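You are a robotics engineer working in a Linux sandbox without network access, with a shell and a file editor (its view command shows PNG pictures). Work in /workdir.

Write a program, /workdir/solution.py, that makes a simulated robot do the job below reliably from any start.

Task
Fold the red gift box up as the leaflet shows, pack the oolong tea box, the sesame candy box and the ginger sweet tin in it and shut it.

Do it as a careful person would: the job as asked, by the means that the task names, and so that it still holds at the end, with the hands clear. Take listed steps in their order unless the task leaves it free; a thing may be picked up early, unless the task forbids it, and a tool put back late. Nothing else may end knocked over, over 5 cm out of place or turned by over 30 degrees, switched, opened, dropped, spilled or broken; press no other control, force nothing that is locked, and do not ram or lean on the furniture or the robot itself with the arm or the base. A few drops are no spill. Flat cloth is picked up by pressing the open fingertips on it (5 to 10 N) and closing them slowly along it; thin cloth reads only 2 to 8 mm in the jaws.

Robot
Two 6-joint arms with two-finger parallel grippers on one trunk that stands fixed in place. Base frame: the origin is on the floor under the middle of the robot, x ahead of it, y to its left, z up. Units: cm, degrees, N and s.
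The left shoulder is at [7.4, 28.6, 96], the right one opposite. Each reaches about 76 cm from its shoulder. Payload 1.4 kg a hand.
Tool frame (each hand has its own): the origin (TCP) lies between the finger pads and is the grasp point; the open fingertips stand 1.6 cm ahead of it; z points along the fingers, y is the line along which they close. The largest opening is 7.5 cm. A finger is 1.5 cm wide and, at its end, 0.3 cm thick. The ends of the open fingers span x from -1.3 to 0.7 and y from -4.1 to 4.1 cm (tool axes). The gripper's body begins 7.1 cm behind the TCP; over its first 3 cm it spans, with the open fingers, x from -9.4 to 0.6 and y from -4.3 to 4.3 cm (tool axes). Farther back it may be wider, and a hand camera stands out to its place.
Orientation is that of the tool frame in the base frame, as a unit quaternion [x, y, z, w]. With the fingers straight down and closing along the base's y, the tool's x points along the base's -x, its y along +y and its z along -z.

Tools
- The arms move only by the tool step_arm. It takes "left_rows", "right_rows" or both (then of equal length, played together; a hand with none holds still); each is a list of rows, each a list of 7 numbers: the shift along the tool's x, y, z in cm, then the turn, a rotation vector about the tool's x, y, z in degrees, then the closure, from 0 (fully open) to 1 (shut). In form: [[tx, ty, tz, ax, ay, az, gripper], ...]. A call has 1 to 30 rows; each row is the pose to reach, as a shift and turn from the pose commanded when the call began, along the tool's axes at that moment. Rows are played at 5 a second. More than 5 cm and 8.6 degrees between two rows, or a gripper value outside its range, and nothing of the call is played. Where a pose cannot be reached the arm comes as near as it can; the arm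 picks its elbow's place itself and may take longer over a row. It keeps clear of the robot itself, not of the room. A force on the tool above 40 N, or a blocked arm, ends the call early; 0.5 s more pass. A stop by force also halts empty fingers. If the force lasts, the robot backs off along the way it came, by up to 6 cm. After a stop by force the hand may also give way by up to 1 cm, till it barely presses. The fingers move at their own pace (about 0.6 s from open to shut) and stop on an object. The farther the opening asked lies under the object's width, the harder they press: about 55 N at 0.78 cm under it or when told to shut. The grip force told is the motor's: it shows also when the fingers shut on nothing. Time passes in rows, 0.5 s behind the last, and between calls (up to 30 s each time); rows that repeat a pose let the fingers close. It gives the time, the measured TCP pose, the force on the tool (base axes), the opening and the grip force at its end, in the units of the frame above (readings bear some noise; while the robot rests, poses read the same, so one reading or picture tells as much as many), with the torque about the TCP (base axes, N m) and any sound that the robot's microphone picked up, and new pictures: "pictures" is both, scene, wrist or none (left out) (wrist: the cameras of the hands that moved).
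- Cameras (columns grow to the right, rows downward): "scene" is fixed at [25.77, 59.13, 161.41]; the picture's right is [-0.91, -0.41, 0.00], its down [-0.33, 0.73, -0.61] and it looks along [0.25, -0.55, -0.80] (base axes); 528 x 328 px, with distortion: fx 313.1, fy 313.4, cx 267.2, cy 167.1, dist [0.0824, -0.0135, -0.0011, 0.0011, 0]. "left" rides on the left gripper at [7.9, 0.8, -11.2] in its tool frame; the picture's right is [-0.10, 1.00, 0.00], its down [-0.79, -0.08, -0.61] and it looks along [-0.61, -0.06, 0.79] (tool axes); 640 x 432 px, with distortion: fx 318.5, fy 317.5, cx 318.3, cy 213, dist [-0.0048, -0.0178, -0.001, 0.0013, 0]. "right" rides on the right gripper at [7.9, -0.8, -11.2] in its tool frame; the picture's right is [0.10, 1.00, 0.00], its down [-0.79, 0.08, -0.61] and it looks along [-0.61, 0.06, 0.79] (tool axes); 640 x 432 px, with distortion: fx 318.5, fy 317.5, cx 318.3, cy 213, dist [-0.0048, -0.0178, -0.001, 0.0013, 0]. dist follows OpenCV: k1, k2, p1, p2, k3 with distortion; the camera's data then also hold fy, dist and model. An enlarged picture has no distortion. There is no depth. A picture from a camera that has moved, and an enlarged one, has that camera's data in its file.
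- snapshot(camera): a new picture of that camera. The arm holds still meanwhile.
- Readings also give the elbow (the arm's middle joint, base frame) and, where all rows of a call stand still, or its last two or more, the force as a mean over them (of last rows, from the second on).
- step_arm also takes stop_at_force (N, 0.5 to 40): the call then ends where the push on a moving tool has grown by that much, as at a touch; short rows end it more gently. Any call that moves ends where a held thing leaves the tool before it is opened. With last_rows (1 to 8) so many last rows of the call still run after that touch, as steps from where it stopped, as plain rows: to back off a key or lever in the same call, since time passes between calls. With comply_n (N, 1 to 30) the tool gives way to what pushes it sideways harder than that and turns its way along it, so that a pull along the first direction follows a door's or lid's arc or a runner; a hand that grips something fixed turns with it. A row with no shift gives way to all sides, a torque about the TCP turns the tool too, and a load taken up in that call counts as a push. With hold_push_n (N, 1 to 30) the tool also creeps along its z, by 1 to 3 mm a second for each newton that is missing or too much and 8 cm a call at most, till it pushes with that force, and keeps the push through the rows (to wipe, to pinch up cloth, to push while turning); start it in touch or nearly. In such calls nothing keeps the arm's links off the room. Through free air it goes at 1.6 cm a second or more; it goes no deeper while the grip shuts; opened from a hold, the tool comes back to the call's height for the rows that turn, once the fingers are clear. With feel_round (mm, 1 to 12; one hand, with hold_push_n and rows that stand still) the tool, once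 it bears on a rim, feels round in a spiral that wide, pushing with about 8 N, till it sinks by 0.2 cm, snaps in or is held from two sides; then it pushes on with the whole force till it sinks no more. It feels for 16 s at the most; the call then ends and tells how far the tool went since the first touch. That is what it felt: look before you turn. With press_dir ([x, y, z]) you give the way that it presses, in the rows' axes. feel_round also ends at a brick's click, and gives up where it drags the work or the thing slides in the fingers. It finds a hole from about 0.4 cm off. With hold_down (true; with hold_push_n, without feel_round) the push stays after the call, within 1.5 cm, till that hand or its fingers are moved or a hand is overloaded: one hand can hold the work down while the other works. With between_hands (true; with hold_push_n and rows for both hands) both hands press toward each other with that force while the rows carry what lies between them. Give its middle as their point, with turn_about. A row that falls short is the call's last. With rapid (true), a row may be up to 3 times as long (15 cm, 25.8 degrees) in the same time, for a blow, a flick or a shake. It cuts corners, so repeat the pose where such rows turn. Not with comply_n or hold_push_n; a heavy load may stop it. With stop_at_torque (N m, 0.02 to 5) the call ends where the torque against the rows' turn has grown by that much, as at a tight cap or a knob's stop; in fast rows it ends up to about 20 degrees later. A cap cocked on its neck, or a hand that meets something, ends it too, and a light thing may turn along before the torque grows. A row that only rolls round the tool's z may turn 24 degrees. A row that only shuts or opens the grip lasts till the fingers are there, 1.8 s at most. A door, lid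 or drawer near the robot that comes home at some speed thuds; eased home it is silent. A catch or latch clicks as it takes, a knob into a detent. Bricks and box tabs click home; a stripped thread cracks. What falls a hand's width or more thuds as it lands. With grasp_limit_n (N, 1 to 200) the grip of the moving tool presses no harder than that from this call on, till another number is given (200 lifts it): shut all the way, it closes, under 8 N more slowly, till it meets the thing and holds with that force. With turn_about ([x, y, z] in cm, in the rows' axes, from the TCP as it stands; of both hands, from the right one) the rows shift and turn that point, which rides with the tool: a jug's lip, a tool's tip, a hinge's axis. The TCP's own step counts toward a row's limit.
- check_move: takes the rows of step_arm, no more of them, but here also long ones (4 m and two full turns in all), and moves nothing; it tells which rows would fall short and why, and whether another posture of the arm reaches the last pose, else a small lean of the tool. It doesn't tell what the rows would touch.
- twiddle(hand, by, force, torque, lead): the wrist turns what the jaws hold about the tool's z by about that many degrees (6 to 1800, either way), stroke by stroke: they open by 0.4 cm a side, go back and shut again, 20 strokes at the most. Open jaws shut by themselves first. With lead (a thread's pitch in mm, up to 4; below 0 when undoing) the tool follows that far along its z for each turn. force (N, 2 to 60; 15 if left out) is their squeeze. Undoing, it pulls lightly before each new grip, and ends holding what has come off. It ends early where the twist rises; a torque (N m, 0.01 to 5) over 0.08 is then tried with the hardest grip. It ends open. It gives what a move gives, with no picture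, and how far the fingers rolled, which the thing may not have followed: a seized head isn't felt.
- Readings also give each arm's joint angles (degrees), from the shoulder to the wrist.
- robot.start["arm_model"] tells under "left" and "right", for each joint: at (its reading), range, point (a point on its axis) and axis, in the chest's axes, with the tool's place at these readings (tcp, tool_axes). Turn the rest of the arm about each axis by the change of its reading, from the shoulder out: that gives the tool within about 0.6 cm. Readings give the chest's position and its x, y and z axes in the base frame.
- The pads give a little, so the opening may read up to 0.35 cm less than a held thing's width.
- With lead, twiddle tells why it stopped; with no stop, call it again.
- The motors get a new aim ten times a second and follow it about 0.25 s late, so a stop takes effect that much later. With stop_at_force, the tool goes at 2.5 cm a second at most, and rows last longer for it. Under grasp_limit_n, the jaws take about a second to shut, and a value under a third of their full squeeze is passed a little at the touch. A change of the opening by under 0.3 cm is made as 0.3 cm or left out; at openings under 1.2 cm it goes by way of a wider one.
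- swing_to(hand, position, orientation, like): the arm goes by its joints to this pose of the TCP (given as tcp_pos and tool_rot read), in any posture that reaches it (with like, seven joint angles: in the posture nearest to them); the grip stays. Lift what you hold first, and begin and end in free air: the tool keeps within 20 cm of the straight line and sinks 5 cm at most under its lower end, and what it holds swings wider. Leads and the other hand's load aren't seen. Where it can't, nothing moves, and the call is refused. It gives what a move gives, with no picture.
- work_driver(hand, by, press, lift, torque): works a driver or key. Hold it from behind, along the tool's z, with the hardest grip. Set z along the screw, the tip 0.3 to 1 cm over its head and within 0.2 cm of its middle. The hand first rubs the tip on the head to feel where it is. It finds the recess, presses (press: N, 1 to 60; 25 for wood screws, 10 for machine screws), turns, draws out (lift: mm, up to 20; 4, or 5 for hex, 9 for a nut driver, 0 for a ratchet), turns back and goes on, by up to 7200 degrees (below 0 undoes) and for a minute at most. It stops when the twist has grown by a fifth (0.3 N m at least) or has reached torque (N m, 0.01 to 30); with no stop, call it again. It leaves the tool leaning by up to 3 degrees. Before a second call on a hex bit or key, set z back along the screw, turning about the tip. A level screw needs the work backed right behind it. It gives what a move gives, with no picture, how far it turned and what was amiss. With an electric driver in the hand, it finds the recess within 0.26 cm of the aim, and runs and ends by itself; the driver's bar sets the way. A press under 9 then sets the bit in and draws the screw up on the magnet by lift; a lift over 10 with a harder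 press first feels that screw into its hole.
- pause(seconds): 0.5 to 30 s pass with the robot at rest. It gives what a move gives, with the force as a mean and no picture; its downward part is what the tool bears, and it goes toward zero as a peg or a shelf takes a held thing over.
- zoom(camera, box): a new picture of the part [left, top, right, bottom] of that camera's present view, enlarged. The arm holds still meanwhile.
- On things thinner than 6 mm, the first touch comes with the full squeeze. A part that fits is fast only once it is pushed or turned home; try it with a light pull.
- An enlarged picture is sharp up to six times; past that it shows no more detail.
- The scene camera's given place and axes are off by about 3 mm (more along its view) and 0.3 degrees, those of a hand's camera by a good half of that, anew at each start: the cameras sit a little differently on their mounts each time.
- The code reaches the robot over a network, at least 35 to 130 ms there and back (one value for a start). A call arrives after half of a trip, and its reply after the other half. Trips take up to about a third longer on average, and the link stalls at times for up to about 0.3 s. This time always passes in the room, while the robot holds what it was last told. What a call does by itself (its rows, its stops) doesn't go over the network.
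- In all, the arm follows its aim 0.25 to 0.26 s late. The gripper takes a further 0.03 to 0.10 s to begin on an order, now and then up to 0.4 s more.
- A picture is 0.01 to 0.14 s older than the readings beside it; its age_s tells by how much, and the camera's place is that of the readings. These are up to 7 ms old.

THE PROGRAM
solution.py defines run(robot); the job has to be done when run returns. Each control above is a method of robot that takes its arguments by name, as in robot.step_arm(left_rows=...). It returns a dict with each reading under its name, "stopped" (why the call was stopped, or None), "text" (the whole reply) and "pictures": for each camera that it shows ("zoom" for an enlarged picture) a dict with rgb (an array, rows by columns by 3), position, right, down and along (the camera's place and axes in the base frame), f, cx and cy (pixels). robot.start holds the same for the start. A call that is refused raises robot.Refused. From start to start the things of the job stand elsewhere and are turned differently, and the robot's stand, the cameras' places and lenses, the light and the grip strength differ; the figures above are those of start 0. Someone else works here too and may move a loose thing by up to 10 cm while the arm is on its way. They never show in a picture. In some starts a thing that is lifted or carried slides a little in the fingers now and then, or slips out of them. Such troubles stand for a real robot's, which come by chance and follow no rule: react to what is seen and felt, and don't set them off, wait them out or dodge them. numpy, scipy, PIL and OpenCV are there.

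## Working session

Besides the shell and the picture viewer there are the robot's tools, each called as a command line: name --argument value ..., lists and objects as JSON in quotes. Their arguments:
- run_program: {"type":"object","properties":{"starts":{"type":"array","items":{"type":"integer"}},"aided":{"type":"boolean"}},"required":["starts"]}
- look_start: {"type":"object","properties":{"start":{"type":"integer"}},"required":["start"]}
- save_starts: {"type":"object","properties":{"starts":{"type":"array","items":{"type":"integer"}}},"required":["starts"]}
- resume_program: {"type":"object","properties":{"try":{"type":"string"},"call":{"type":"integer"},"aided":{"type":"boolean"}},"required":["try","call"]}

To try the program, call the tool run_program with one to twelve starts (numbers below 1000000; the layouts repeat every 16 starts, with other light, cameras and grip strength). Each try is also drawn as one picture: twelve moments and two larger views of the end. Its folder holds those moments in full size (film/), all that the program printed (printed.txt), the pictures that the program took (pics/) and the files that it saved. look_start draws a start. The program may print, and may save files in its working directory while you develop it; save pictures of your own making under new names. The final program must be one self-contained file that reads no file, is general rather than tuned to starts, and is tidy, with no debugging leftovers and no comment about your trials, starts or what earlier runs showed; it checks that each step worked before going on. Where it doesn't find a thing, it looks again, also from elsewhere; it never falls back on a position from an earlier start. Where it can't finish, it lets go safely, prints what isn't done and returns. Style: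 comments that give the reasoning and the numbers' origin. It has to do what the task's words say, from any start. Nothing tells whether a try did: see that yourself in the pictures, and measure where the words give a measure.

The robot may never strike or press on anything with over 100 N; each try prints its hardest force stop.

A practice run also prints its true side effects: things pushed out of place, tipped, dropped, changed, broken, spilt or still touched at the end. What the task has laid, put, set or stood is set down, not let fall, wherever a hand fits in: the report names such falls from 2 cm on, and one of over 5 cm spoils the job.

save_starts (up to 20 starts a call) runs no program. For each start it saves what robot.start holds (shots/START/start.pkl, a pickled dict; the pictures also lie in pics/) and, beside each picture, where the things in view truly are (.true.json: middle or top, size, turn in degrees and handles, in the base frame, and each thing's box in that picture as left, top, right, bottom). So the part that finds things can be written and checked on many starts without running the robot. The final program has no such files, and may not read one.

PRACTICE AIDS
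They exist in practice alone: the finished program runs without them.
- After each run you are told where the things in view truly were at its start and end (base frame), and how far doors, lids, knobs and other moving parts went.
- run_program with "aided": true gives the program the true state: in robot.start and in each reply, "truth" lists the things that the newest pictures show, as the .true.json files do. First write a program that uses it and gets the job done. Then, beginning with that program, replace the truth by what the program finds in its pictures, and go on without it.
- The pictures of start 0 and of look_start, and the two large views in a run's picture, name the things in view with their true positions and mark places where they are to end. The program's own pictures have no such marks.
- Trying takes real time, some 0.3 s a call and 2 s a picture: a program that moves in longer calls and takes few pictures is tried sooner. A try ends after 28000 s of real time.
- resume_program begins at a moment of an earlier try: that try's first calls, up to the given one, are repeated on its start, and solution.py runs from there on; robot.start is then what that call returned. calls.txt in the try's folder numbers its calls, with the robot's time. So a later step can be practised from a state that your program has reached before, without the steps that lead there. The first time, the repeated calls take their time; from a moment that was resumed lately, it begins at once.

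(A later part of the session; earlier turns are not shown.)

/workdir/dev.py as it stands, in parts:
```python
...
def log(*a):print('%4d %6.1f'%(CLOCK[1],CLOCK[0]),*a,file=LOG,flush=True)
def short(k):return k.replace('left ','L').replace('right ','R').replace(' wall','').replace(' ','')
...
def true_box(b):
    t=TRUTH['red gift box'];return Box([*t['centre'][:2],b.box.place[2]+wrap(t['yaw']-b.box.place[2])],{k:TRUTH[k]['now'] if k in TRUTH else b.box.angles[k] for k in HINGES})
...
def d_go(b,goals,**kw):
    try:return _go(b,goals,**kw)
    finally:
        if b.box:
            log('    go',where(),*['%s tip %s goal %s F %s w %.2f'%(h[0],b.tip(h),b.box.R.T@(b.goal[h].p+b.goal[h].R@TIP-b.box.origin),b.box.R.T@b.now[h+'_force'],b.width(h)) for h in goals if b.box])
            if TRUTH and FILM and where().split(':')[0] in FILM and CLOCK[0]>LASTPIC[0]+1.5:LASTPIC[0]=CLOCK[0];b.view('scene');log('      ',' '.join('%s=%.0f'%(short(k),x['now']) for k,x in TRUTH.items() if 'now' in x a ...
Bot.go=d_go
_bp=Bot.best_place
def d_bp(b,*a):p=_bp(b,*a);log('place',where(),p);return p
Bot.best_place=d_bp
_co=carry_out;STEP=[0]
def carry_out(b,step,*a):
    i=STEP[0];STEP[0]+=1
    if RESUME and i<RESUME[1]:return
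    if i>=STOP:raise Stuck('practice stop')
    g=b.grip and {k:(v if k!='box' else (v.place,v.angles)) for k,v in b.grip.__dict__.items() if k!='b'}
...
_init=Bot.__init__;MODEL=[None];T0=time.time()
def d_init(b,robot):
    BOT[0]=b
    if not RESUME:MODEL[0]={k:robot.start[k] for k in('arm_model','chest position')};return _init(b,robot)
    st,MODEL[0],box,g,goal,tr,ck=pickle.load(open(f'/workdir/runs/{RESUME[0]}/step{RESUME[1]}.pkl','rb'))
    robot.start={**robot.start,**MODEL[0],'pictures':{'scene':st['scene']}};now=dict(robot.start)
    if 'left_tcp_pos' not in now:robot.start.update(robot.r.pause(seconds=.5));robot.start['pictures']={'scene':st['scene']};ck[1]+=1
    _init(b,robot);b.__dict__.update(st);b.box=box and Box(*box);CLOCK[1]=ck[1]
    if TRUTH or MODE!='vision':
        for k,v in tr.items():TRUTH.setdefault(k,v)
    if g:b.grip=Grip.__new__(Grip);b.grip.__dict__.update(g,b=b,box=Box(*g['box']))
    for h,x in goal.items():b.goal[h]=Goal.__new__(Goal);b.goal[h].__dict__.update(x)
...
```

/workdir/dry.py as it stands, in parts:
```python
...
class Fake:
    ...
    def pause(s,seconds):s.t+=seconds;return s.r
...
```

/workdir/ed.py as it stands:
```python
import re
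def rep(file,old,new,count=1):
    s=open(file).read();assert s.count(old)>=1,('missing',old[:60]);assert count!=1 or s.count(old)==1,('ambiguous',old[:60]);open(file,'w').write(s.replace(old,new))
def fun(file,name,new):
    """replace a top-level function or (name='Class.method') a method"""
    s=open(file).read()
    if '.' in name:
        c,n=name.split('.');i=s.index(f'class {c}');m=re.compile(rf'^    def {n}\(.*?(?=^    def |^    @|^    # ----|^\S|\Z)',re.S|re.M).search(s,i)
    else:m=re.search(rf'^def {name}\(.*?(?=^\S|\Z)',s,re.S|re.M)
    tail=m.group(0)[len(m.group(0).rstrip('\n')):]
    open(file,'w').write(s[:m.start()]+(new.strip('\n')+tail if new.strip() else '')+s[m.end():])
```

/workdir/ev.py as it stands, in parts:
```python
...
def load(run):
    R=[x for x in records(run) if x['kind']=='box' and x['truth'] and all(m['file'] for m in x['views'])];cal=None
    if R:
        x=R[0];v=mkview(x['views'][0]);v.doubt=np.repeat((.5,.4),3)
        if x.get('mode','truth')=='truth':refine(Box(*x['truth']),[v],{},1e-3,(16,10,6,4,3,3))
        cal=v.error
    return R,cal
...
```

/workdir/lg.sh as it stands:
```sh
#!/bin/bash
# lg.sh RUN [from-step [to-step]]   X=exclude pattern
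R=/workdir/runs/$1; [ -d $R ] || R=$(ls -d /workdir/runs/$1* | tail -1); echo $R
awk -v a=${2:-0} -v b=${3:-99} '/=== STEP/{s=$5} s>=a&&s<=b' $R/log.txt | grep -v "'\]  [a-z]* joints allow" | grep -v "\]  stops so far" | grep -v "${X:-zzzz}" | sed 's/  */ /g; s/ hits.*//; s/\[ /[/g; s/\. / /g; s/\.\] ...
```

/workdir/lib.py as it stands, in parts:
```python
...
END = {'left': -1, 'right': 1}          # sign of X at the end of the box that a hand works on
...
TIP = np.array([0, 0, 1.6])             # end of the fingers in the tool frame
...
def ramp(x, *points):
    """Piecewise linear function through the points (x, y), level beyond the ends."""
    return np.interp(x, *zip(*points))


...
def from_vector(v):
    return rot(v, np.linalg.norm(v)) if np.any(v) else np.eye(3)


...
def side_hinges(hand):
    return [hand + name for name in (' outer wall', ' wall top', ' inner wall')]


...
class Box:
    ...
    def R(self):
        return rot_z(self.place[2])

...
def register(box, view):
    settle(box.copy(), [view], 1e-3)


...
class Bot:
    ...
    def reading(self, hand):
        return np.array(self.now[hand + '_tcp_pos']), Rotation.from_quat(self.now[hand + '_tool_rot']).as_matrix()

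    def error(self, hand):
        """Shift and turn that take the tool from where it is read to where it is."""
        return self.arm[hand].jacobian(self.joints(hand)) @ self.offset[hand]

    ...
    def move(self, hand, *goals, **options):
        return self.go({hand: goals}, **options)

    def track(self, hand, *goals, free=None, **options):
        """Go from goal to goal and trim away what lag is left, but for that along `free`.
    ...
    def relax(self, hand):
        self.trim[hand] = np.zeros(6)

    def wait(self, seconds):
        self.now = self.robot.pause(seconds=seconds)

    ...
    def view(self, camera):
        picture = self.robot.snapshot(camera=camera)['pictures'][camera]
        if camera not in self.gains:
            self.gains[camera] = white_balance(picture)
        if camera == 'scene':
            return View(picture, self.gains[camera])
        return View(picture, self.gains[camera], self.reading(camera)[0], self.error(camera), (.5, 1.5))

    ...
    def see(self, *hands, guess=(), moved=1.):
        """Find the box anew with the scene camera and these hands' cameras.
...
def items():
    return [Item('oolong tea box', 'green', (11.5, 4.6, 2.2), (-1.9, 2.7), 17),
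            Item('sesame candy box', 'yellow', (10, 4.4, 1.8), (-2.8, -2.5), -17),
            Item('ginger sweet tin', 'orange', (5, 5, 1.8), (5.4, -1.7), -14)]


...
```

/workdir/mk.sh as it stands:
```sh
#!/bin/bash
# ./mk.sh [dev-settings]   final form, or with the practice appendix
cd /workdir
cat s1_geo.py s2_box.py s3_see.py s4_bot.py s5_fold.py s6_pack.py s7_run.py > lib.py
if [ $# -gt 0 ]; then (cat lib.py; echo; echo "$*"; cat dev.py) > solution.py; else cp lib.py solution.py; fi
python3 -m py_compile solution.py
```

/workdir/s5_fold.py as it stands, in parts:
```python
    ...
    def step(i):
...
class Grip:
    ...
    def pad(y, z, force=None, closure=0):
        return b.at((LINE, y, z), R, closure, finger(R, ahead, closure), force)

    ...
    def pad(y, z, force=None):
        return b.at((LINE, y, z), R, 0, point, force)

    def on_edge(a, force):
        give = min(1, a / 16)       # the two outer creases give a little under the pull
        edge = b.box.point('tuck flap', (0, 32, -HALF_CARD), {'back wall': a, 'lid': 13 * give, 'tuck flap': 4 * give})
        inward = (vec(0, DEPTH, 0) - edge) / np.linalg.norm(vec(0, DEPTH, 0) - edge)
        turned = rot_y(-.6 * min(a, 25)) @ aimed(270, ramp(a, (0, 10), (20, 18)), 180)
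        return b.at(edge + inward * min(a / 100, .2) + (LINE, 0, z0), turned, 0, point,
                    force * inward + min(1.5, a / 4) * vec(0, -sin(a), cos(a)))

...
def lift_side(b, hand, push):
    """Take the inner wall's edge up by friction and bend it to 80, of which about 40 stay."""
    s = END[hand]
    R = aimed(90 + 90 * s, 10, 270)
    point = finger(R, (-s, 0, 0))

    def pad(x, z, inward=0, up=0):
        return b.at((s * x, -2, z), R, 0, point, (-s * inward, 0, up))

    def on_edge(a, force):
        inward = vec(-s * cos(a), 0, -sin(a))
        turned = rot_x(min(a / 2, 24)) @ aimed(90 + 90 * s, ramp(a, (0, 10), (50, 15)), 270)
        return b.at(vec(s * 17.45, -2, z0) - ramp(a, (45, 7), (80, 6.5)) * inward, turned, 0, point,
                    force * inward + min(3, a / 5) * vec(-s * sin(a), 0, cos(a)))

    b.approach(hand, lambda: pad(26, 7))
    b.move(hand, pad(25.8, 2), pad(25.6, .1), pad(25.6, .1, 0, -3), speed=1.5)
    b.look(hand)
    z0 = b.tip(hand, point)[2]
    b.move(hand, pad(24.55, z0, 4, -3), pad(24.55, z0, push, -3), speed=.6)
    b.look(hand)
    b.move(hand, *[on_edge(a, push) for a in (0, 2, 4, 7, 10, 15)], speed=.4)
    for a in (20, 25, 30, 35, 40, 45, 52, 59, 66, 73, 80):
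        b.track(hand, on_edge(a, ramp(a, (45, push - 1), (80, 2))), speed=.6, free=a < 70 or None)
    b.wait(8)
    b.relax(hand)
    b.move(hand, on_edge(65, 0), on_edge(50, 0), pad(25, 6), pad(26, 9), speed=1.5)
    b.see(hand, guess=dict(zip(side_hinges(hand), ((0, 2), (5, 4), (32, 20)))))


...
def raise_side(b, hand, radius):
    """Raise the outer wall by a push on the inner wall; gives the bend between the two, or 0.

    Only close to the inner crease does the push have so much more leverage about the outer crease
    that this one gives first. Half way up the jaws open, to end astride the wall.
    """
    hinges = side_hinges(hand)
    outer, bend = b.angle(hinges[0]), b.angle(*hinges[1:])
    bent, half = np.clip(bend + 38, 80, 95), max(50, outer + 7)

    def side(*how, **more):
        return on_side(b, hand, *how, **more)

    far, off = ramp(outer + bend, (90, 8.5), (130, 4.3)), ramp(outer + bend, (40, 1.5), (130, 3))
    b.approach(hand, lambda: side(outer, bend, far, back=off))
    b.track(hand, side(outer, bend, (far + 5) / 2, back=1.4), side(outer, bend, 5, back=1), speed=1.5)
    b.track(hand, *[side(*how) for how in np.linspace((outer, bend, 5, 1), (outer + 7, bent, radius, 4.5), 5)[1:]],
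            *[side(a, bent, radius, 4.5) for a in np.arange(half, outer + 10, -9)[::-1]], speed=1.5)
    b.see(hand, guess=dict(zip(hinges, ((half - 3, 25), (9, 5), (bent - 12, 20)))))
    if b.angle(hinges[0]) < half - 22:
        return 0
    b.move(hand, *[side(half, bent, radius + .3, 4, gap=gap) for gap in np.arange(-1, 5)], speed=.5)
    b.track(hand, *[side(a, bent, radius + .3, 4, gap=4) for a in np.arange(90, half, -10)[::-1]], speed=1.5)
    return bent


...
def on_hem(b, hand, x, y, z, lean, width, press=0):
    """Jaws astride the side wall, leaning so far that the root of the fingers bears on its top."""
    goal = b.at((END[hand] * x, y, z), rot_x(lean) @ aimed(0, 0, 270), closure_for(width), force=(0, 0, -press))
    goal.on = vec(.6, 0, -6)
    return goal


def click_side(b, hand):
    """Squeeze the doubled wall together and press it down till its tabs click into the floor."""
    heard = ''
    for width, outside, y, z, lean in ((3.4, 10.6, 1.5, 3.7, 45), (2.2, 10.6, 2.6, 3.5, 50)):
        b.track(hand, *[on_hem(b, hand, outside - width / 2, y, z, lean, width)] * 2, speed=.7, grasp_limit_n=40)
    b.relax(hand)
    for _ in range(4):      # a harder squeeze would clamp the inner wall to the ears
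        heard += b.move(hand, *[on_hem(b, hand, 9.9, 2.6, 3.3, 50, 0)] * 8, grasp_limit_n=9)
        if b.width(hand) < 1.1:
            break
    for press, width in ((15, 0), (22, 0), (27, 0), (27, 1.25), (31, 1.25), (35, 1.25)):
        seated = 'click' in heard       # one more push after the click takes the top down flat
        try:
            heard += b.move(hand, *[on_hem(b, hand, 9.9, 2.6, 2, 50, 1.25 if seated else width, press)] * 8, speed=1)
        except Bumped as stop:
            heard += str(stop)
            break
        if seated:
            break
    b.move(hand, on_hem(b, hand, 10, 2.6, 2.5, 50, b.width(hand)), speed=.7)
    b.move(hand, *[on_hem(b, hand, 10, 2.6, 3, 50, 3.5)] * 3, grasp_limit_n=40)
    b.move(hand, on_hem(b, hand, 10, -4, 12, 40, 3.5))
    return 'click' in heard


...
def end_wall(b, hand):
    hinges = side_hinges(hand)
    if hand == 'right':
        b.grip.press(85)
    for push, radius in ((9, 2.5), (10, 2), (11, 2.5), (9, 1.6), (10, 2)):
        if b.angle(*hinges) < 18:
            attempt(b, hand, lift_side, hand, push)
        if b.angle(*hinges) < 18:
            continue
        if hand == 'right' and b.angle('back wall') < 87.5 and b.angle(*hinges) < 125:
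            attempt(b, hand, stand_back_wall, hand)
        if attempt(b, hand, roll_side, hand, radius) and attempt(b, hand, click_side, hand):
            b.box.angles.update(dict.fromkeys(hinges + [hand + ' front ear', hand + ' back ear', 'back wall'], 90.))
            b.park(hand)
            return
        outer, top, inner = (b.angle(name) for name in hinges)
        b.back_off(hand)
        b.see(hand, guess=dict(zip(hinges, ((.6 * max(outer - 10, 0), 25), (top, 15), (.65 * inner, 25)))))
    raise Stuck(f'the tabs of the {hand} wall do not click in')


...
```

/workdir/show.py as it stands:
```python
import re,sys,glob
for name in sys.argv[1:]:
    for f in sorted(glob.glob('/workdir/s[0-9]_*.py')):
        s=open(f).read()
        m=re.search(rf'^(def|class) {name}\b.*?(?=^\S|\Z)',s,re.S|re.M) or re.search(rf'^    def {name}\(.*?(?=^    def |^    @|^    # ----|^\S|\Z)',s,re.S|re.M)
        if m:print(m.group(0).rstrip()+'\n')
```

```bash
cd /workdir && python3 show.py error pose tip at aim rows learn look back_off park 2>&1 | cut -c1-150; grep -n "STIFF\|FLEX\|GIVE" s1_geo.py s4_bot.py | head
```

```text
    def error(self, hand):
        """Shift and turn that take the tool from where it is read to where it is."""
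        return self.arm[hand].jacobian(self.joints(hand)) @ self.offset[hand]

    def pose(self, q):
        return self.chain(q)[:2]

    def pose(self, hand):
        (p, R), error = self.reading(hand), self.error(hand)
        return p + error[:3], from_vector(error[3:]) @ R

    def pose(box, hand, wide, angle=90, radius=4.8, closure=1, press=0, lift=0):
        """The hand leans toward its own end of the box; `wide` leaves the room over the box free."""
        s = END[hand]
        x, lean = (4.5, 47) if wide else (6.5, 34) if hand == 'left' else (5.5, 25)
        R = box.R @ rot_x(90 - angle) @ rot_y(s * lean) @ aimed(0, 0, 90 - 90 * s)
        place = vec(s * x, -DEPTH - radius * cos(angle), HALF_CARD + lift + radius * sin(angle))
        return Goal(box.origin + box.R @ place, R, closure, vec(0, 0, -press) if press else None)

    def tip(self, hand, point=TIP):
        """Where a point of the tool is in the box frame."""
        p, R = self.pose(hand)
        return self.box.R.T @ (p + R @ point - self.box.origin)

    def tip(h):
        p, R = b.pose(h)
        return p + R @ TIP - (0, 0, TABLE)

    def at(self, place, R, closure=None, point=TIP, force=None):
        """The goal that puts a point of the tool at `place`; all is given in the box frame."""
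        B = self.box.R
        return Goal(self.box.origin + B @ (np.array(place, float) - R @ point), B @ R, closure,
                    None if force is None else B @ np.array(force, float))

    def at(self, *how, **more):
        return Grip.pose(self.box, self.hand, self.wide, *how, **more)

    def aim(self, hand, goal):
        """The pose to command. The joints are springs, so a force is a matter of aiming beyond."""
        if goal.raw:
            return goal.p, goal.R
        arm = self.arm[hand]
        q, miss = arm.inverse(goal.p, goal.R, self.joints(hand), 12)
        if miss > .1:
            q = arm.solve(goal.p, goal.R)[0]
        p1, R1, points, axes = arm.chain(q)
        q = q - self.offset[hand] + self.trim[hand]
        if goal.force is not None:
            q = q + np.degrees(np.cross(axes, p1 + R1 @ goal.on - points) @ goal.force / 100 / STIFFNESS)
        p2, R2 = arm.pose(q)
        return goal.p + p2 - p1, R2 @ R1.T @ goal.R

    def rows(self, hand, goals, speed, turn):
        """Poses through the goals, at most `speed` cm and `turn` degrees apart, all within reach."""
        arm, q, closure = self.arm[hand], self.joints(hand), self.closure[hand]
        rows, last = [], self.command[hand]
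        for goal in goals:
            self.goal[hand] = goal
            closure = closure if goal.closure is None else goal.closure
            target = self.aim(hand, goal)
            for p, R in between(last, target, steps(last, target, speed, turn)):
                q, miss = arm.inverse(p, R, q)
                if miss > .1:
                    p, R = arm.pose(np.clip(q, arm.low + 1, arm.high - 1))
                rows.append((p, R, closure))
            last = target
        return rows

    def learn(self, hand, view):
        """Put a hand camera's fitted error down to offsets of the arm's joints."""
        if view.hits > 30:
            J = self.arm[hand].jacobian(self.joints(hand))
            damping = np.diag([.003] * 3 + [.03] * 3)
            self.offset[hand] += J.T @ np.linalg.solve(J @ J.T + damping, view.error - view.prior)

    def look(self, hand):
        """Find where the hand is from its picture of the box, which is taken to be as last seen."""
        view = self.view(hand)
        register(self.box, view)
        self.learn(hand, view)

    def back_off(self, hand, by=7):
        """Take the push off and draw the hand back along its fingers."""
        self.relax(hand)
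        p, R = self.pose(hand)
        self.move(hand, Goal(p - .5 * R[:, 2], R), Goal(p - by * R[:, 2] + (0, 0, 2), R), speed=1.5)

    def park(self, *hands):
        """Wait above the table's near corners, the camera looking down at the work."""
        for hand in hands:
            self.travel(hand, Goal((32, 38 if hand == 'left' else -30, 96), DOWN))

s1_geo.py:24:STIFFNESS = np.array([80, 80, 80, 10, 10, 10.])   # N m/rad: three large and three small motors
s4_bot.py:67:            q = q + np.degrees(np.cross(axes, p1 + R1 @ goal.on - points) @ goal.force / 100 / STIFFNESS)
```

```bash
cd /workdir
python3 - <<'E'
from ed import *
rep('dev.py',"""    st,MODEL[0],box,g,goal,tr,ck=pickle.load(open(f'/workdir/runs/{RESUME[0]}/step{RESUME[1]}.pkl','rb'))
""","""    import glob
    global RESUME
    t=robot.start.get('t') or robot.r.pause(seconds=.5)['t']-.6
    found=[(abs(pickle.load(open(f,'rb'))[-1][0]-t),f) for r in RESUME.split() for f in glob.glob(f'/workdir/runs/{r}*/step*.pkl')]
    d,f=min(found,key=lambda x:(round(x[0],2),[-ord(c) for c in x[1]]));RESUME=(f,int(re.search(r'step(\\d+)',f).group(1)));log('resume',f,'%.2f'%d)
    st,MODEL[0],box,g,goal,tr,ck=pickle.load(open(f,'rb'))
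""")
rep('dev.py',"def d_init(b,robot):\n    BOT[0]=b","def d_init(b,robot):\n    global RESUME\n    BOT[0]=b")
rep('dev.py',"    import glob\n    global RESUME\n","    import glob\n")
rep('dev.py',"""LASTPIC[0]=CLOCK[0];b.view('scene');log('      ',' '.join('%s=%.0f'%(short(k),x['now']) for k,x in TRUTH.items() if 'now' in x and abs(x['now']-b.box.angles.get(k,0))>2),true_box(b).place,TRUTH['red gift box'].get('tilt'))""",
"""probe(b,list(goals))""")
rep('dev.py',"Bot.go=d_go\n","""Bot.go=d_go
def probe(b,hands):
    t0=CLOCK[0];b.view('scene');vs={h:b.view(h) for h in END};T=true_box(b);LASTPIC[0]=CLOCK[0];txt=''
    for h in hands:
        v=vs[h];register(T,v);p,R=b.reading(h);p=p+v.error[:3];R=T.R.T@from_vector(v.error[3:])@R
        txt+=' true tip %s z %s y %s n%d'%(T.R.T@(p-T.origin)+R@TIP,(R[:,2]*100).round(),(R[:,1]*100).round(),v.hits)
    log('      ',' '.join('%s=%.0f'%(short(k),x['now'])+'~'*(x['t']<t0) for k,x in TRUTH.items() if 'now' in x and (abs(x['now']-b.box.angles.get(k,0))>2 or WATCH and re.search(WATCH,k))),'tilt',TRUTH['red gift box'].get('tilt'),txt)
WATCH=globals().get('WATCH')
""")

rep('s5_fold.py',"""    \"\"\"Take the inner wall's edge up by friction and bend it to 80, of which about 40 stay.\"\"\"""",
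"""    \"\"\"Take the inner wall's edge up by friction and bend it to 55, of which about 30 stay.

    A crease that has been bent further is too soft to raise the outer wall with.
    \"\"\"""")
rep('s5_fold.py',"""    for a in (20, 25, 30, 35, 40, 45, 52, 59, 66, 73, 80):
        b.track(hand, on_edge(a, ramp(a, (45, push - 1), (80, 2))), speed=.6, free=a < 70 or None)
    b.wait(8)
    b.relax(hand)
    b.move(hand, on_edge(65, 0), on_edge(50, 0), pad(25, 6), pad(26, 9), speed=1.5)
    b.see(hand, guess=dict(zip(side_hinges(hand), ((0, 2), (5, 4), (32, 20)))))""",
"""    for a in (20, 25, 30, 35, 40, 45, 50, 55):
        b.track(hand, on_edge(a, ramp(a, (40, push - 1), (55, 5))), speed=.6, free=True)
    b.wait(8)
    b.relax(hand)
    b.move(hand, on_edge(50, 0), pad(25, 6), pad(26, 9), speed=1.5)
    b.see(hand, guess=dict(zip(side_hinges(hand), ((0, 2), (5, 4), (22, 20)))))""")
rep('s5_fold.py',"""    bent, half = np.clip(bend + 38, 80, 95), max(50, outer + 7)
""","""    bent, half = np.clip(bend + 28, 62, 85), max(55, outer + 7)
""")
rep('s5_fold.py',"""    b.track(hand, *[side(*how) for how in np.linspace((outer, bend, 5, 1), (outer + 7, bent, radius, 4.5), 5)[1:]],
            *[side(a, bent, radius, 4.5) for a in np.arange(half, outer + 10, -9)[::-1]], speed=1.5)
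    b.see(hand, guess=dict(zip(hinges, ((half - 3, 25), (9, 5), (bent - 12, 20)))))""",
"""    b.track(hand, *[side(*how) for how in np.linspace((outer, bend, 5, 1), (outer, bent, radius, 3), 5)[1:]],
            *[side(a, bent, radius, 4) for a in np.arange(half, outer + 4, -8)[::-1]], speed=1.5)
    b.see(hand, guess=dict(zip(hinges, ((half - 3, 25), (9, 5), (bent - 12, 20)))))""")
fun('s5_fold.py','click_side','''def click_side(b, hand):
    """Squeeze the doubled wall together and press it down till its tabs click into the floor."""
    heard = ''
    for width, outside, y, z, lean in ((3.4, 10.6, 1.5, 3.9, 42), (2.2, 10.6, 1.7, 3.4, 40)):
        b.track(hand, *[on_hem(b, hand, outside - width / 2, y, z, lean, width)] * 2, speed=.7, grasp_limit_n=40)
    b.relax(hand)
    for squeeze in (12, 20, 30, 45):
        heard += b.move(hand, *[on_hem(b, hand, 9.9, 1.7, 3.3, 40, 0)] * 8, grasp_limit_n=squeeze)
        if b.width(hand) < 1.1:
            break
    heard += b.move(hand, *[on_hem(b, hand, 9.9, 1.7, 2.6, 40, 1.25, 5)] * 4, speed=.5)
    for press in (15, 22, 27, 31, 35, 38, 41, 44):
        seated = 'click' in heard       # one more push after the click takes the top down flat
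        try:
            heard += b.move(hand, *[on_hem(b, hand, 9.9, 1.7, 1.8, 40, 1.25, press)] * 6, speed=1)
        except Bumped as stop:
            heard += str(stop)
        if seated or b.now[hand + '_force'][2] > 36:
            break
    b.move(hand, on_hem(b, hand, 10, 1.7, 2.5, 40, b.width(hand)), speed=.7)
    b.move(hand, *[on_hem(b, hand, 10, 1.7, 3, 40, 3.5)] * 3, grasp_limit_n=40)
    b.move(hand, on_hem(b, hand, 10, -4, 12, 40, 3.5))
    return 'click' in heard
''')
rep('s5_fold.py',"    for push, radius in ((9, 2.5), (10, 2), (11, 2.5), (9, 1.6), (10, 2)):","    for push, radius in ((9, 2.5), (10, 2), (11, 2.5), (9, 1.6), (10, 2))[:TRIES]:")
E
./mk.sh "MODE='hybrid';RESUME='079';STOP=5;FILM=('click_side',);WATCH='right (outer|wall top|inner|.*ear)|^(front|back) wall';TRIES=1"
```

```text
(no output)
```

resume_program --try "079_start32" --call 286 --aided true

```text
start 32: the program ran to its end; ended at 556 s after 29 calls; force stops 0; side effects: none; picture: runs/080_start32/film.png
truly, at the start (base frame, cm): red gift box middle [48.0, 7.3, 74.1], turned -5.0 degrees; oolong tea box middle [54.4, -26.2, 75.5], turned 125.0 degrees; red gift box inside top [48.1, 7.7, 74.3], turned -5.0 degrees; sesame candy box middle [48.2, -30.6, 75.3], turned 125.0 degrees; ginger sweet tin middle [41.9, -35.1, 75.3], turned 125.0 degrees; red gift box left inner wall middle [27.0, 9.4, 74.1], turned to 0.0 degrees (shut 90.0, open 0.0); red gift box left wall top middle [30.6, 9.0, 74.1], turned to 0.0 degrees (shut 90.0, open 0.0); red gift box left outer wall middle [34.4, 8.7, 74.1], turned to 0.0 degrees (shut 90.0, open 0.0); red gift box left front ear middle [34.3, -1.1, 74.1], turned to -0.0 degrees (shut 90.0, open 0.0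); red gift box left back ear middle [36.2, 18.2, 74.1], turned to 0.0 degrees (shut 90.0, open 0.0); red gift box front wall middle [47.1, -2.4, 74.1], turned to 0.0 degrees (shut 90.0, open 0.0); red gift box left lid wing middle [38.2, 27.9, 74.1], turned to 0.0 degrees (shut 90.0, open 0.0); red gift box back wall middle [49.0, 17.1, 74.1], turned to -0.0 degrees (shut 90.0, open 0.0); red gift box lid middle [49.9, 26.7, 74.1], turned to 0.0 degrees (shut 90.0, open 0.0); gift tray middle [48.2, -30.6, 74.7], turned 125.0 degrees; red gift box right front ear middle [59.9, -3.5, 74.1], turned to -0.0 degrees (shut 90.0, open 0.0)
truly, at the end (base frame, cm): red gift box middle [43.3, 22.7, 74.1], turned -87.0 degrees; oolong tea box middle [54.4, -26.2, 75.5], turned 125.0 degrees; red gift box inside top [43.7, 22.7, 74.3], turned -87.0 degrees; sesame candy box middle [48.2, -30.6, 75.3], turned 125.0 degrees; ginger sweet tin middle [41.9, -35.1, 75.3], turned 125.0 degrees; red gift box left front ear middle [35.6, 35.2, 77.4], turned to -8.0 degrees (shut 90.0, open 0.0); red gift box left lid wing middle [52.9, 34.9, 86.6], turned to 0.0 degrees (shut 90.0, open 0.0); red gift box left wall top middle [42.5, 40.2, 74.2], turned to 0.0 degrees (shut 90.0, open 0.0); red gift box left outer wall middle [42.6, 36.4, 74.2], turned to 0.5 degrees (shut 90.0, open 0.0); red gift box front wall middle [36.6, 22.4, 77.5], turned to 84.2 degrees (shut 90.0, open 0.0); red gift box left inner wall middle [42.3, 43.8, 74.2], turned to -0.0 degrees (shut 90.0, open 0.0); gift tray middle [48.2, -30.6, 74.7], turned 125.0 degrees; red gift box left back ear middle [51.3, 35.4, 77.1], turned to -36.9 degrees (shut 90.0, open 0.0); red gift box lid middle [53.4, 23.2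, 86.5], turned to -18.0 degrees (shut 90.0, open 0.0); red gift box tuck flap middle [57.5, 23.4, 94.8], turned to 1.0 degrees (shut 90.0, open 0.0); red gift box back wall middle [50.2, 23.0, 77.5], turned to 81.7 degrees (shut 90.0, open 0.0)
truly, parts that move: red gift box left inner wall turns from 90 (shut) to 0 (open) degrees: 0 at the start, 0 to 0 on the way, -0 at the end; red gift box left wall top turns from 90 (shut) to 0 (open) degrees: 0 at the start, 0 to 0 on the way, 0 at the end; red gift box left outer wall turns from 90 (shut) to 0 (open) degrees: 0 at the start, -0.2 to 1.1 on the way, 0.5 at the end; red gift box left front ear turns from 90 (shut) to 0 (open) degrees: -0 at the start, -19.6 to 0.1 on the way, -8 at the end; red gift box left back ear turns from 90 (shut) to 0 (open) degrees: 0 at the start, -69.5 to 0.1 on the way, -36.9 at the end; red gift box front wall turns from 90 (shut) to 0 (open) degrees: 0 at the start, 0 to 143.5 on the way, 84.2 at the end; red gift box left lid wing turns from 90 (shut) to 0 (open) degrees: 0 at the start, 0 to 0 on the way, 0 at the end; red gift box back wall turns from 90 (shut) to 0 (open) degrees: -0 at the start, -0 to 159.6 on the way, 81.7 at the end
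Giving up: the tabs of the right wall do not click in. Not done: lock the side wall on the right; fold the ears in on the left; lock the side wall on the left; fold the lid's tuck flap; set the box ready for packing; pack the oolong tea box; pack the sesame candy box; pack the ginger sweet tin; fold the lid's left wing; fold the lid's right wing; shut the lid.
```

resume_program --try "079_start47" --call 282 --aided true

```text
start 47: the program ran to its end; ended at 659 s after 153 calls; force stops 1, the hardest at 130 N; side effects: none; picture: runs/081_start47/film.png
truly, at the start (base frame, cm): red gift box middle [48.7, 10.7, 74.1], turned 4.0 degrees; oolong tea box middle [50.7, -26.3, 75.5], turned 30.0 degrees; red gift box inside top [48.7, 11.1, 74.3], turned 4.0 degrees; sesame candy box middle [46.9, -19.7, 75.3], turned 30.0 degrees; ginger sweet tin middle [43.0, -12.9, 75.3], turned 30.0 degrees; red gift box left inner wall middle [27.6, 9.2, 74.1], turned to 0.0 degrees (shut 90.0, open 0.0); red gift box left wall top middle [31.3, 9.5, 74.1], turned to 0.0 degrees (shut 90.0, open 0.0); red gift box left outer wall middle [35.0, 9.7, 74.1], turned to 0.0 degrees (shut 90.0, open 0.0); red gift box left front ear middle [36.6, 0.1, 74.1], turned to -0.0 degrees (shut 90.0, open 0.0); red gift box left back ear middle [35.2, 19.4, 74.1], turned to 0.0 degrees (shut 90.0, open 0.0); red gift box front wall middle [49.4, 1.0, 74.1], turned to 0.0 degrees (shut 90.0, open 0.0); red gift box left lid wing middle [35.6, 29.3, 74.1], turned to 0.0 degrees (shut 90.0, open 0.0); red gift box back wall middle [48.0, 20.5, 74.1], turned to -0.0 degrees (shut 90.0, open 0.0); gift tray middle [46.9, -19.7, 74.7], turned 30.0 degrees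; red gift box lid middle [47.3, 30.1, 74.1], turned to 0.0 degrees (shut 90.0, open 0.0); red gift box right front ear middle [62.3, 2.0, 74.1], turned to -0.0 degrees (shut 90.0, open 0.0)
truly, at the end (base frame, cm): red gift box middle [44.5, 22.1, 74.1], turned -89.0 degrees; oolong tea box middle [50.7, -26.3, 75.5], turned 30.0 degrees; red gift box inside top [44.9, 22.1, 74.3], turned -89.0 degrees; sesame candy box middle [46.9, -19.7, 75.3], turned 30.0 degrees; ginger sweet tin middle [43.0, -12.9, 75.3], turned 30.0 degrees; red gift box left front ear middle [37.9, 34.8, 77.4], turned to -1.1 degrees (shut 90.0, open 0.0); red gift box left lid wing middle [53.2, 34.0, 87.0], turned to 0.6 degrees (shut 90.0, open 0.0); red gift box front wall middle [38.2, 22.0, 77.5], turned to 91.2 degrees (shut 90.0, open 0.0); red gift box left wall top middle [44.2, 39.6, 74.2], turned to 0.3 degrees (shut 90.0, open 0.0); red gift box left outer wall middle [44.3, 35.8, 74.2], turned to 0.5 degrees (shut 90.0, open 0.0); red gift box left inner wall middle [44.1, 43.2, 74.3], turned to -0.0 degrees (shut 90.0, open 0.0); red gift box left back ear middle [52.0, 34.9, 77.3], turned to -19.8 degrees (shut 90.0, open 0.0); red gift box lid middle [53.4, 22.2, 86.9], turned to -12.1 degrees (shut 90.0, open 0.0); red gift box tuck flap middle [56.2, 22.3, 95.7], turned to -1.3 degrees (shut 90.0, open 0.0); gift tray middle [46.9, -19.7, 74.7], turned 30.0 degrees; red gift box back wall middle [51.2, 22.2, 77.6], turned to 84.8 degrees (shut 90.0, open 0.0)
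truly, parts that move: red gift box left inner wall turns from 90 (shut) to 0 (open) degrees: 0 at the start, 0 to 0 on the way, -0 at the end; red gift box left wall top turns from 90 (shut) to 0 (open) degrees: 0 at the start, 0 to 0.3 on the way, 0.3 at the end; red gift box left outer wall turns from 90 (shut) to 0 (open) degrees: 0 at the start, 0 to 2.1 on the way, 0.5 at the end; red gift box left front ear turns from 90 (shut) to 0 (open) degrees: -0 at the start, -13.4 to -0 on the way, -1.1 at the end; red gift box left back ear turns from 90 (shut) to 0 (open) degrees: 0 at the start, -40.6 to 0 on the way, -19.8 at the end; red gift box front wall turns from 90 (shut) to 0 (open) degrees: 0 at the start, 0 to 141.4 on the way, 91.2 at the end; red gift box left lid wing turns from 90 (shut) to 0 (open) degrees: 0 at the start, 0 to 0.6 on the way, 0.6 at the end; red gift box back wall turns from 90 (shut) to 0 (open) degrees: -0 at the start, -0 to 151.2 on the way, 84.8 at the end
Giving up: the tabs of the right wall do not click in. Not done: lock the side wall on the right; fold the ears in on the left; lock the side wall on the left; fold the lid's tuck flap; set the box ready for packing; pack the oolong tea box; pack the sesame candy box; pack the ginger sweet tin; fold the lid's left wing; fold the lid's right wing; shut the lid.
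```

```bash
cd /workdir; ls -ld --time-style=full-iso runs/08* | cut -c25-
```

```text
 4096 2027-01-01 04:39:55.941424417 +0000 runs/080_start32
 4096 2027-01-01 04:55:46.501464510 +0000 runs/081_start47
```

```bash
cd /workdir; N=999 W=200 ./lg.sh 080 0 | tail -22 | cut -c1-130; N=999 W=230 ./lg.sh 081 0 | sed 's/stopped in row/stop row/; s/the commanded pose.*//' | grep -v "go lift_side\|go stand_back"
```

```text
288  go lift_side:1797 r tip [22.1 -1.9 7.9] goal [21 -1.4 7.7] F [1.3 -2 -0.1] w 7.49
291  see lift_side:1797 [42.8 22 -87.9] err [-0.5 -0.3 0.1]
292  go lift_side:1798 r tip [22.1 -1.9 0.5] goal [21.9 -2 0.8] F [2.1 -3.5 2.7] w 7.49
294  go lift_side:1801 r tip [20.7 -1.9 0.7] goal [20.8 -2 0.6] F [8.7 0.1 4.7] w 7.49
296  go lift_side:1803 r tip [20.4 -1.6 3 ] goal [20.5 -2.1 2.5] F [7.2 2.7 0.9] w 7.49
297  go lift_side:1805 r tip [20.2 -1.6 3.7] goal [20.3 -2.1 3.1] F [6.9 5.2 2 ] w 7.49
298  go lift_side:1805 r tip [20.2 -1.6 3.7] goal [20.1 -2.2 3.7] F [7.4 3.9 2.4] w 7.49
299  go lift_side:1805 r tip [20 -1.7 4.1] goal [19.8 -2.2 4.3] F [5.5 5.2 1.5] w 7.49
300  go lift_side:1805 r tip [19.6 -1.8 5 ] goal [19.5 -2.3 4.8] F [6.5 4.3 2.5] w 7.49
301  go lift_side:1805 r tip [19.2 -1.8 5.5] goal [19.1 -2.3 5.3] F [7.5 4.2 5 ] w 7.49
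302  go lift_side:1805 r tip [18.6 -1.9 6.3] goal [18.7 -2.4 5.8] F [4.7 6 4.1] w 7.49
303  go lift_side:1805 r tip [18.5 -1.9 6.4] goal [18.2 -2.4 6.2] F [6 4.3 4.5] w 7.49
304  go lift_side:1805 r tip [18.3 -2 6.5] goal [17.7 -2.4 6.5] F [7.1 1.6 4.3] w 7.49
306  go lift_side:1808 r tip [22.2 -2.3 9.1] goal [22.3 -2 9.7] F [-0.4 -0.2 -1.2] w 7.49
310  see lift_side:1809 [42.8 22.4 -87.6] err [-0.5 -0.3 -0.6] Router=0(0) Rwalltop=5(-1) Rinner=12(18)
310  FAILED Stuck('the tabs of the right wall do not click in')
311  go hands_off:2309 l tip [-6 -7.4 2.7] goal [-6 -7.1 3 ] F [-0.9 0.6 -1.1] w 4.51
312  go hands_off:2310 l tip [-9.6 -8 10.3] goal [-9.7 -7.7 10.6] F [0.3 0.6 -1.2] w 4.51
313  go hands_off:2310 r tip [23.1 -2.6 18.1] goal [23.2 -2.5 18 ] F [-1 0.1 -1.1] w 7.49
314  go hands_off:2311 l tip [-16.1 -10.4 20.2] goal [-15.9 -9.3 20.3] F [0.2 -2.1 -1.6] w 4.51
315  go hands_off:2311 r tip [51.7 -12.9 20.3] goal [51.4 -12.3 20.1] F [-0.4 -1.7 -1.1] w 7.49
315  === END real 638
/workdir/runs/081_start47
0  resume /workdir/runs/079_start47/step4.pkl 0.40
282  === STEP 4 end_wall right real 610
283  go press:1298 l tip [-5.9 -7.2 3.3] goal [-5.8 -6.8 3.6] F [1.6 -2.2 10.2] w 0.22
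287  see lift_side:1797 [44.1 23.9 -87.5] err [-0.6 1.1 -0.5] Rfrontear=99(94)
306  see lift_side:1809 [44.1 24.5 -86.6] err [-0.6 1.1 -0.6] Rfrontear=98(94) Router=-1(0) Rwalltop=5(-1) Rinner=17(22)
310  see stand_back_wall:1821 [44.1 24.5 -86.6] err [-0.6 1.1 -0.6] Rfrontear=98(94) Rinner=16(22)
320  see stand_back_wall:1826 [44.4 24.6 -85.2] err [-0.5 1 -0.2] back=86(86) lid=-12(~-12) Rfrontear=98(94)
321  go raise_side:1856 r tip [26.3 -2.1 0.4] goal [27.1 -0.7 0.6] F [-0.1 2.1 0.3] w 0.00
324  see raise_side:1856 [44.4 24.6 -85.2] err [-0.5 1 -0.2] Rwalltop=3(-1) Rinner=15(22)
325  go raise_side:1857 r tip [24.9 -1.9 0.9] goal [24.8 -2 0.7] F [0.3 -2.4 1.2] w 0.00
326  go raise_side:1857 r tip [23 -2 0.7] goal [23 -2 0.7] F [0.9 -0.5 0.7] w 0.00
327  go raise_side:1858 r tip [22 -1.8 1.7] goal [21.8 -2 1.9] F [2.8 -0.1 -0.8] w 0.00
328  go raise_side:1858 r tip [20.5 -1.9 2.9] goal [20.9 -2 2.2] F [1.1 3.4 -2.6] w 0.00
329  go raise_side:1858 r tip [19.5 -1.7 2.9] goal [20 -2 2.3] F [1.7 0.3 0.4] w 0.00
330  go raise_side:1858 r tip [18.8 -1.9 2.5] goal [19.3 -2 2.1] F [-0.4 5.1 -2.1] w 0.00
331  go raise_side:1858 r tip [18.3 -2.1 3.4] goal [18.9 -2 3.4] F [1.5 -1.2 -1.8] w 0.00
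332  go raise_side:1858 r tip [18.3 -2.3 4 ] goal [18.3 -2 4.5] F [0 2.7 -1.2] w 0.00
333  go raise_side:1858 r tip [18 -2.3 5.1] goal [17.7 -2 5.6] F [-1.7 4 -3.1] w 0.00
334  go raise_side:1858 r tip [17.5 -2.3 5.8] goal [16.8 -2 6.6] F [3.1 -1.4 -2.1] w 0.00
335  go raise_side:1858 r tip [16 -2.2 7.1] goal [15.9 -2 7.4] F [2.6 -0.3 -1 ] w 0.00
336  go raise_side:1858 r tip [14.9 -2.2 7.9] goal [14.8 -2 8.1] F [0.1 2.6 -0.6] w 0.00
337  go raise_side:1858 r tip [13.9 -2.2 8.2] goal [13.6 -2 8.6] F [1.2 1.3 -0.1] w 0.00
341  see raise_side:1860 [44.3 24.6 -85.5] err [-0.6 1.1 -0.5] Rfrontear=98(94) Router=63(62) Rwalltop=7(4) Rinner=25(27)
342  go raise_side:1863 r tip [15.1 -1.2 8 ] goal [16 -1.1 7.2] F [-0.4 0.7 0.5] w 6.27
343  go raise_side:1864 r tip [15.1 -1.1 7.8] goal [15.3 -1 7.5] F [2 0.7 0.4] w 6.58
344  go raise_side:1864 r tip [14.3 -1.2 7.5] goal [14 -1 7.8] F [4.9 -2.9 1.5] w 6.86
345  go raise_side:1864 r tip [13.1 -1.2 7.5] goal [12.6 -1 7.9] F [2.4 -2.3 1.1] w 7.25
346  go raise_side:1864 r tip [12.4 -1.1 7.3] goal [11.2 -0.9 7.6] F [5.6 -3.2 4 ] w 7.48
347  go roll_side:1888 r tip [10.3 -0.9 7.2] goal [10.1 -0.9 7.6] F [6.3 -4 3.7] w 5.96
348  go roll_side:1888 r tip [10.2 -0.8 6.8] goal [10 -0.6 7.1] F [2.9 -1.2 3.4] w 6.27
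349  go roll_side:1888 r tip [9.3 -0.2 6.8] goal [9.6 -0.5 6.7] F [1.7 -1.6 2.8] w 5.77
350  go roll_side:1888 r tip [9.6 -0.1 6.1] goal [9.1 -0.4 6.3] F [3.6 -4 2.7] w 5.07
351  go roll_side:1888 r tip [9.3 -0.2 5.7] goal [8.8 -0.3 5.8] F [1.8 -2.6 2.3] w 4.37
352  go stand:1303 l tip [-5.9 -7 3.5] goal [-5.3 -6.8 3.6] F [-1.7 0.5 2 ] w 0.22
353  go stand:1303 l tip [-5.6 -6.6 3.5] goal [-5.3 -6.5 3.6] F [-0.8 -2.4 1.4] w 0.22
354  go press:1298 l tip [-5.7 -6.5 3.4] goal [-5.3 -6.5 3.6] F [-1.7 -1.4 10.9] w 0.22
355  go roll_side:1888 r tip [9.3 -0.1 5.5] goal [8.9 -0.2 5.2] F [5.8 -4.7 2.7] w 4.06
356  go roll_side:1888 r tip [9.1 0.1 5.3] goal [9.1 -0 4.6] F [-2.5 3 2.9] w 3.67
360  see roll_side:1890 [44.4 24.1 -87 ] err [-0.6 1 0 ] Rfrontear=98(90) Router=130(89) Rwalltop=13(88) Rinner=126(50)
360  MISS roll_side:1890 Router 130(89)
361  go click_side:1905 r tip [8.7 1.1 4.7] goal [8.9 1.5 3.9] F [9.7 -6.8 2 ] w 3.33
364  front=91 Rfrontear=90 back=86 Rwalltop=93 Rbackear=90 Router=90 Rinner=48 tilt 0 true tip [8.1 0.5 4.6] z [3 66 -75] y [-100 4 -1] n7
365  go click_side:1905 r tip [8.5 1.1 4.5] goal [8.9 1.5 3.9] F [2.6 -1 1.8] w 3.33
366  ! click_side:1905 ['r'] stop row 2 (right hand): the held thing left the tool; 
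367  go click_side:1905 r tip [9.3 1.6 4.2] goal [9.5 1.7 3.4] F [-0.1 0 0.5] w 2.07
370  front=91 Rfrontear=91 back=86 Rwalltop=97 Rbackear=90 Router=90 Rinner=63 tilt 0 true tip [8.6 0.9 4.3] z [3 66 -75] y [-100 3 -1] n12
371  go click_side:1905 r tip [9.2 1.8 4 ] goal [9.5 1.7 3.4] F [0.3 -2.6 6.9] w 2.10
374  front=91 Rfrontear=91 back=86 Rwalltop=97 Rbackear=90 Router=90 Rinner=63 tilt 0 true tip [8.5 1.1 4 ] z [1 65 -76] y [-100 3 1] n4
375  go click_side:1908 r tip [9.4 1.8 4 ] goal [9.9 1.7 3.3] F [-2.2 0.5 2.7] w 2.02
378  front=91 Rfrontear=91 back=86 Rwalltop=96 Rbackear=90 Router=90 Rinner=65 tilt 0 true tip [8.5 0.8 4.1] z [-0 65 -76] y [-100 2 2] n5
379  go click_side:1908 r tip [9.4 1.8 4 ] goal [9.9 1.7 3.3] F [-1.5 0.4 0.9] w 1.99
382  front=91 Rfrontear=91 back=86 Rwalltop=95 Rbackear=90 Router=90 Rinner=67 tilt 0 true tip [8.5 0.8 4.1] z [-0 65 -76] y [-100 2 2] n5
383  go click_side:1908 r tip [9.4 1.8 4 ] goal [9.9 1.7 3.3] F [1 -2.1 0.9] w 1.90
386  front=91 Rfrontear=91 back=86 Rwalltop=93 Rbackear=90 Router=90 Rinner=70 tilt 0 true tip [8.5 0.8 4.1] z [-0 65 -76] y [-100 2 2] n3
387  go click_side:1908 r tip [9.5 1.8 4 ] goal [9.9 1.7 3.3] F [1.1 -1.4 2.8] w 1.82
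390  front=91 Rfrontear=91 back=86 Rwalltop=90 Rbackear=90 Router=90 Rinner=74 tilt 0 true tip [8.5 0.8 4.1] z [-1 65 -76] y [-100 2 2] n6
391  go click_side:1911 r tip [9.5 1.7 3.8] goal [9.9 1.7 2.6] F [5 -4.9 8.8] w 1.79
394  front=91 Rfrontear=91 back=86 Rwalltop=88 Rbackear=90 Router=90 Rinner=76 tilt 0 true tip [8.5 0.8 4.1] z [-1 64 -77] y [-100 2 3] n6
395  go click_side:1915 r tip [9.5 1.5 3.6] goal [9.9 1.7 1.8] F [5 -6 20.5] w 1.74
398  front=91 Rfrontear=91 back=86 Rwalltop=85 Rbackear=90 Router=90 Rinner=81 tilt 0 true tip [8.5 0.7 4.1] z [-0 64 -77] y [-100 2 2] n4
399  go click_side:1915 r tip [9.6 1.3 3.2] goal [9.9 1.7 1.8] F [5.3 -6.8 26.5] w 1.71
402  front=91 Rfrontear=91 back=86 Rwalltop=83 Rbackear=90 Router=90 Rinner=83 tilt 0 true tip [8.7 0.3 3.2] z [1 65 -76] y [-100 2 -0] n0
403  go click_side:1915 r tip [9.8 1.1 2.5] goal [9.9 1.7 1.8] F [4.8 -7.5 29.6] w 1.68
406  front=91 Rfrontear=91 back=86 Rwalltop=82 Rbackear=90 Router=90 Rinner=85 tilt 0 true tip [8.9 0.1 2.5] z [2 64 -77] y [-100 2 -2] n0
407  go click_side:1915 r tip [9.9 1 2.4] goal [9.9 1.7 1.8] F [4.6 -7 32.6] w 1.68
410  front=91 Rfrontear=91 back=86 Rwalltop=81 Rbackear=90 Router=90 Rinner=86 tilt 0 true tip [8.9 -0 2.4] z [3 64 -77] y [-100 2 -3] n0
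411  go click_side:1915 r tip [9.9 0.9 2.3] goal [9.9 1.7 1.8] F [1.9 -6.7 36.6] w 1.65
414  front=91 Rfrontear=91 back=86 Rwalltop=80 Rbackear=90 Router=90 Rinner=87 tilt 0 true tip [9.5 -0.1 2.3] z [3 64 -76] y [-100 1 -4] n2
415  ! click_side:1920 ['r'] stop row 2 (right hand): the force on the tool passed its limit at 130 N (the readings are from after the stop); 
416  go click_side:1920 r tip [9.3 0.9 1.5] goal [10 1.7 2.5] F [4.2 -1.9 1.8] w 2.66
419  front=91 Rfrontear=90 back=86 Rwalltop=82 Rbackear=90 Router=89 Rinner=86 tilt 0 true tip [8.4 0.3 1.9] z [1 64 -76] y [-100 1 -0] n10
420  ! attempt:1351 ['r'] stop row 4 (right hand): the held thing left the tool; 
422  go attempt:1351 r tip [10.3 -3.5 8.1] goal [9.3 -3.6 8.9] F [-0.4 1.7 0.1] w 1.76
425  see attempt:1352 [43.9 23.2 -90.1] err [-0.5 1.2 -0.1] tilt 2 Rwalltop=88(70) Rinner=50(105)
425  MISS attempt:1352 Rinner 50(105)
426  go end_wall:1967 r tip [9.6 -7 14.4] goal [9.4 -7 14.9] F [0.9 -0.2 -1.2] w 1.76
430  see end_wall:1968 [43.9 23.3 -90 ] err [-0.5 1.3 -0 ] tilt 2 Router=91(90) Rwalltop=70(71) Rinner=65(104)
430  MISS end_wall:1968 place Rinner 65(104)
430  learn end_wall:1968 right
430  FAILED Stuck('the tabs of the right wall do not click in')
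431  go hands_off:2309 l tip [-6.9 -7.2 3.3] goal [-7.3 -7.2 3.5] F [1 -1.2 -0.1] w 4.48
432  go hands_off:2310 l tip [-10.7 -7.2 10.7] goal [-10.8 -7.1 11.2] F [0.5 0.3 -0.8] w 4.48
433  go hands_off:2310 r tip [9.2 -11.8 21.5] goal [9.1 -11.7 21.8] F [2.4 0.1 -0.8] w 1.76
434  go hands_off:2311 l tip [-16 -12.4 20.1] goal [-15.1 -11.7 21.5] F [-1 2.8 1.2] w 4.48
435  go hands_off:2311 r tip [51.9 -12 20.6] goal [52.7 -11.5 21.7] F [-1.6 1.4 1.7] w 1.76
435  === END real 906
```

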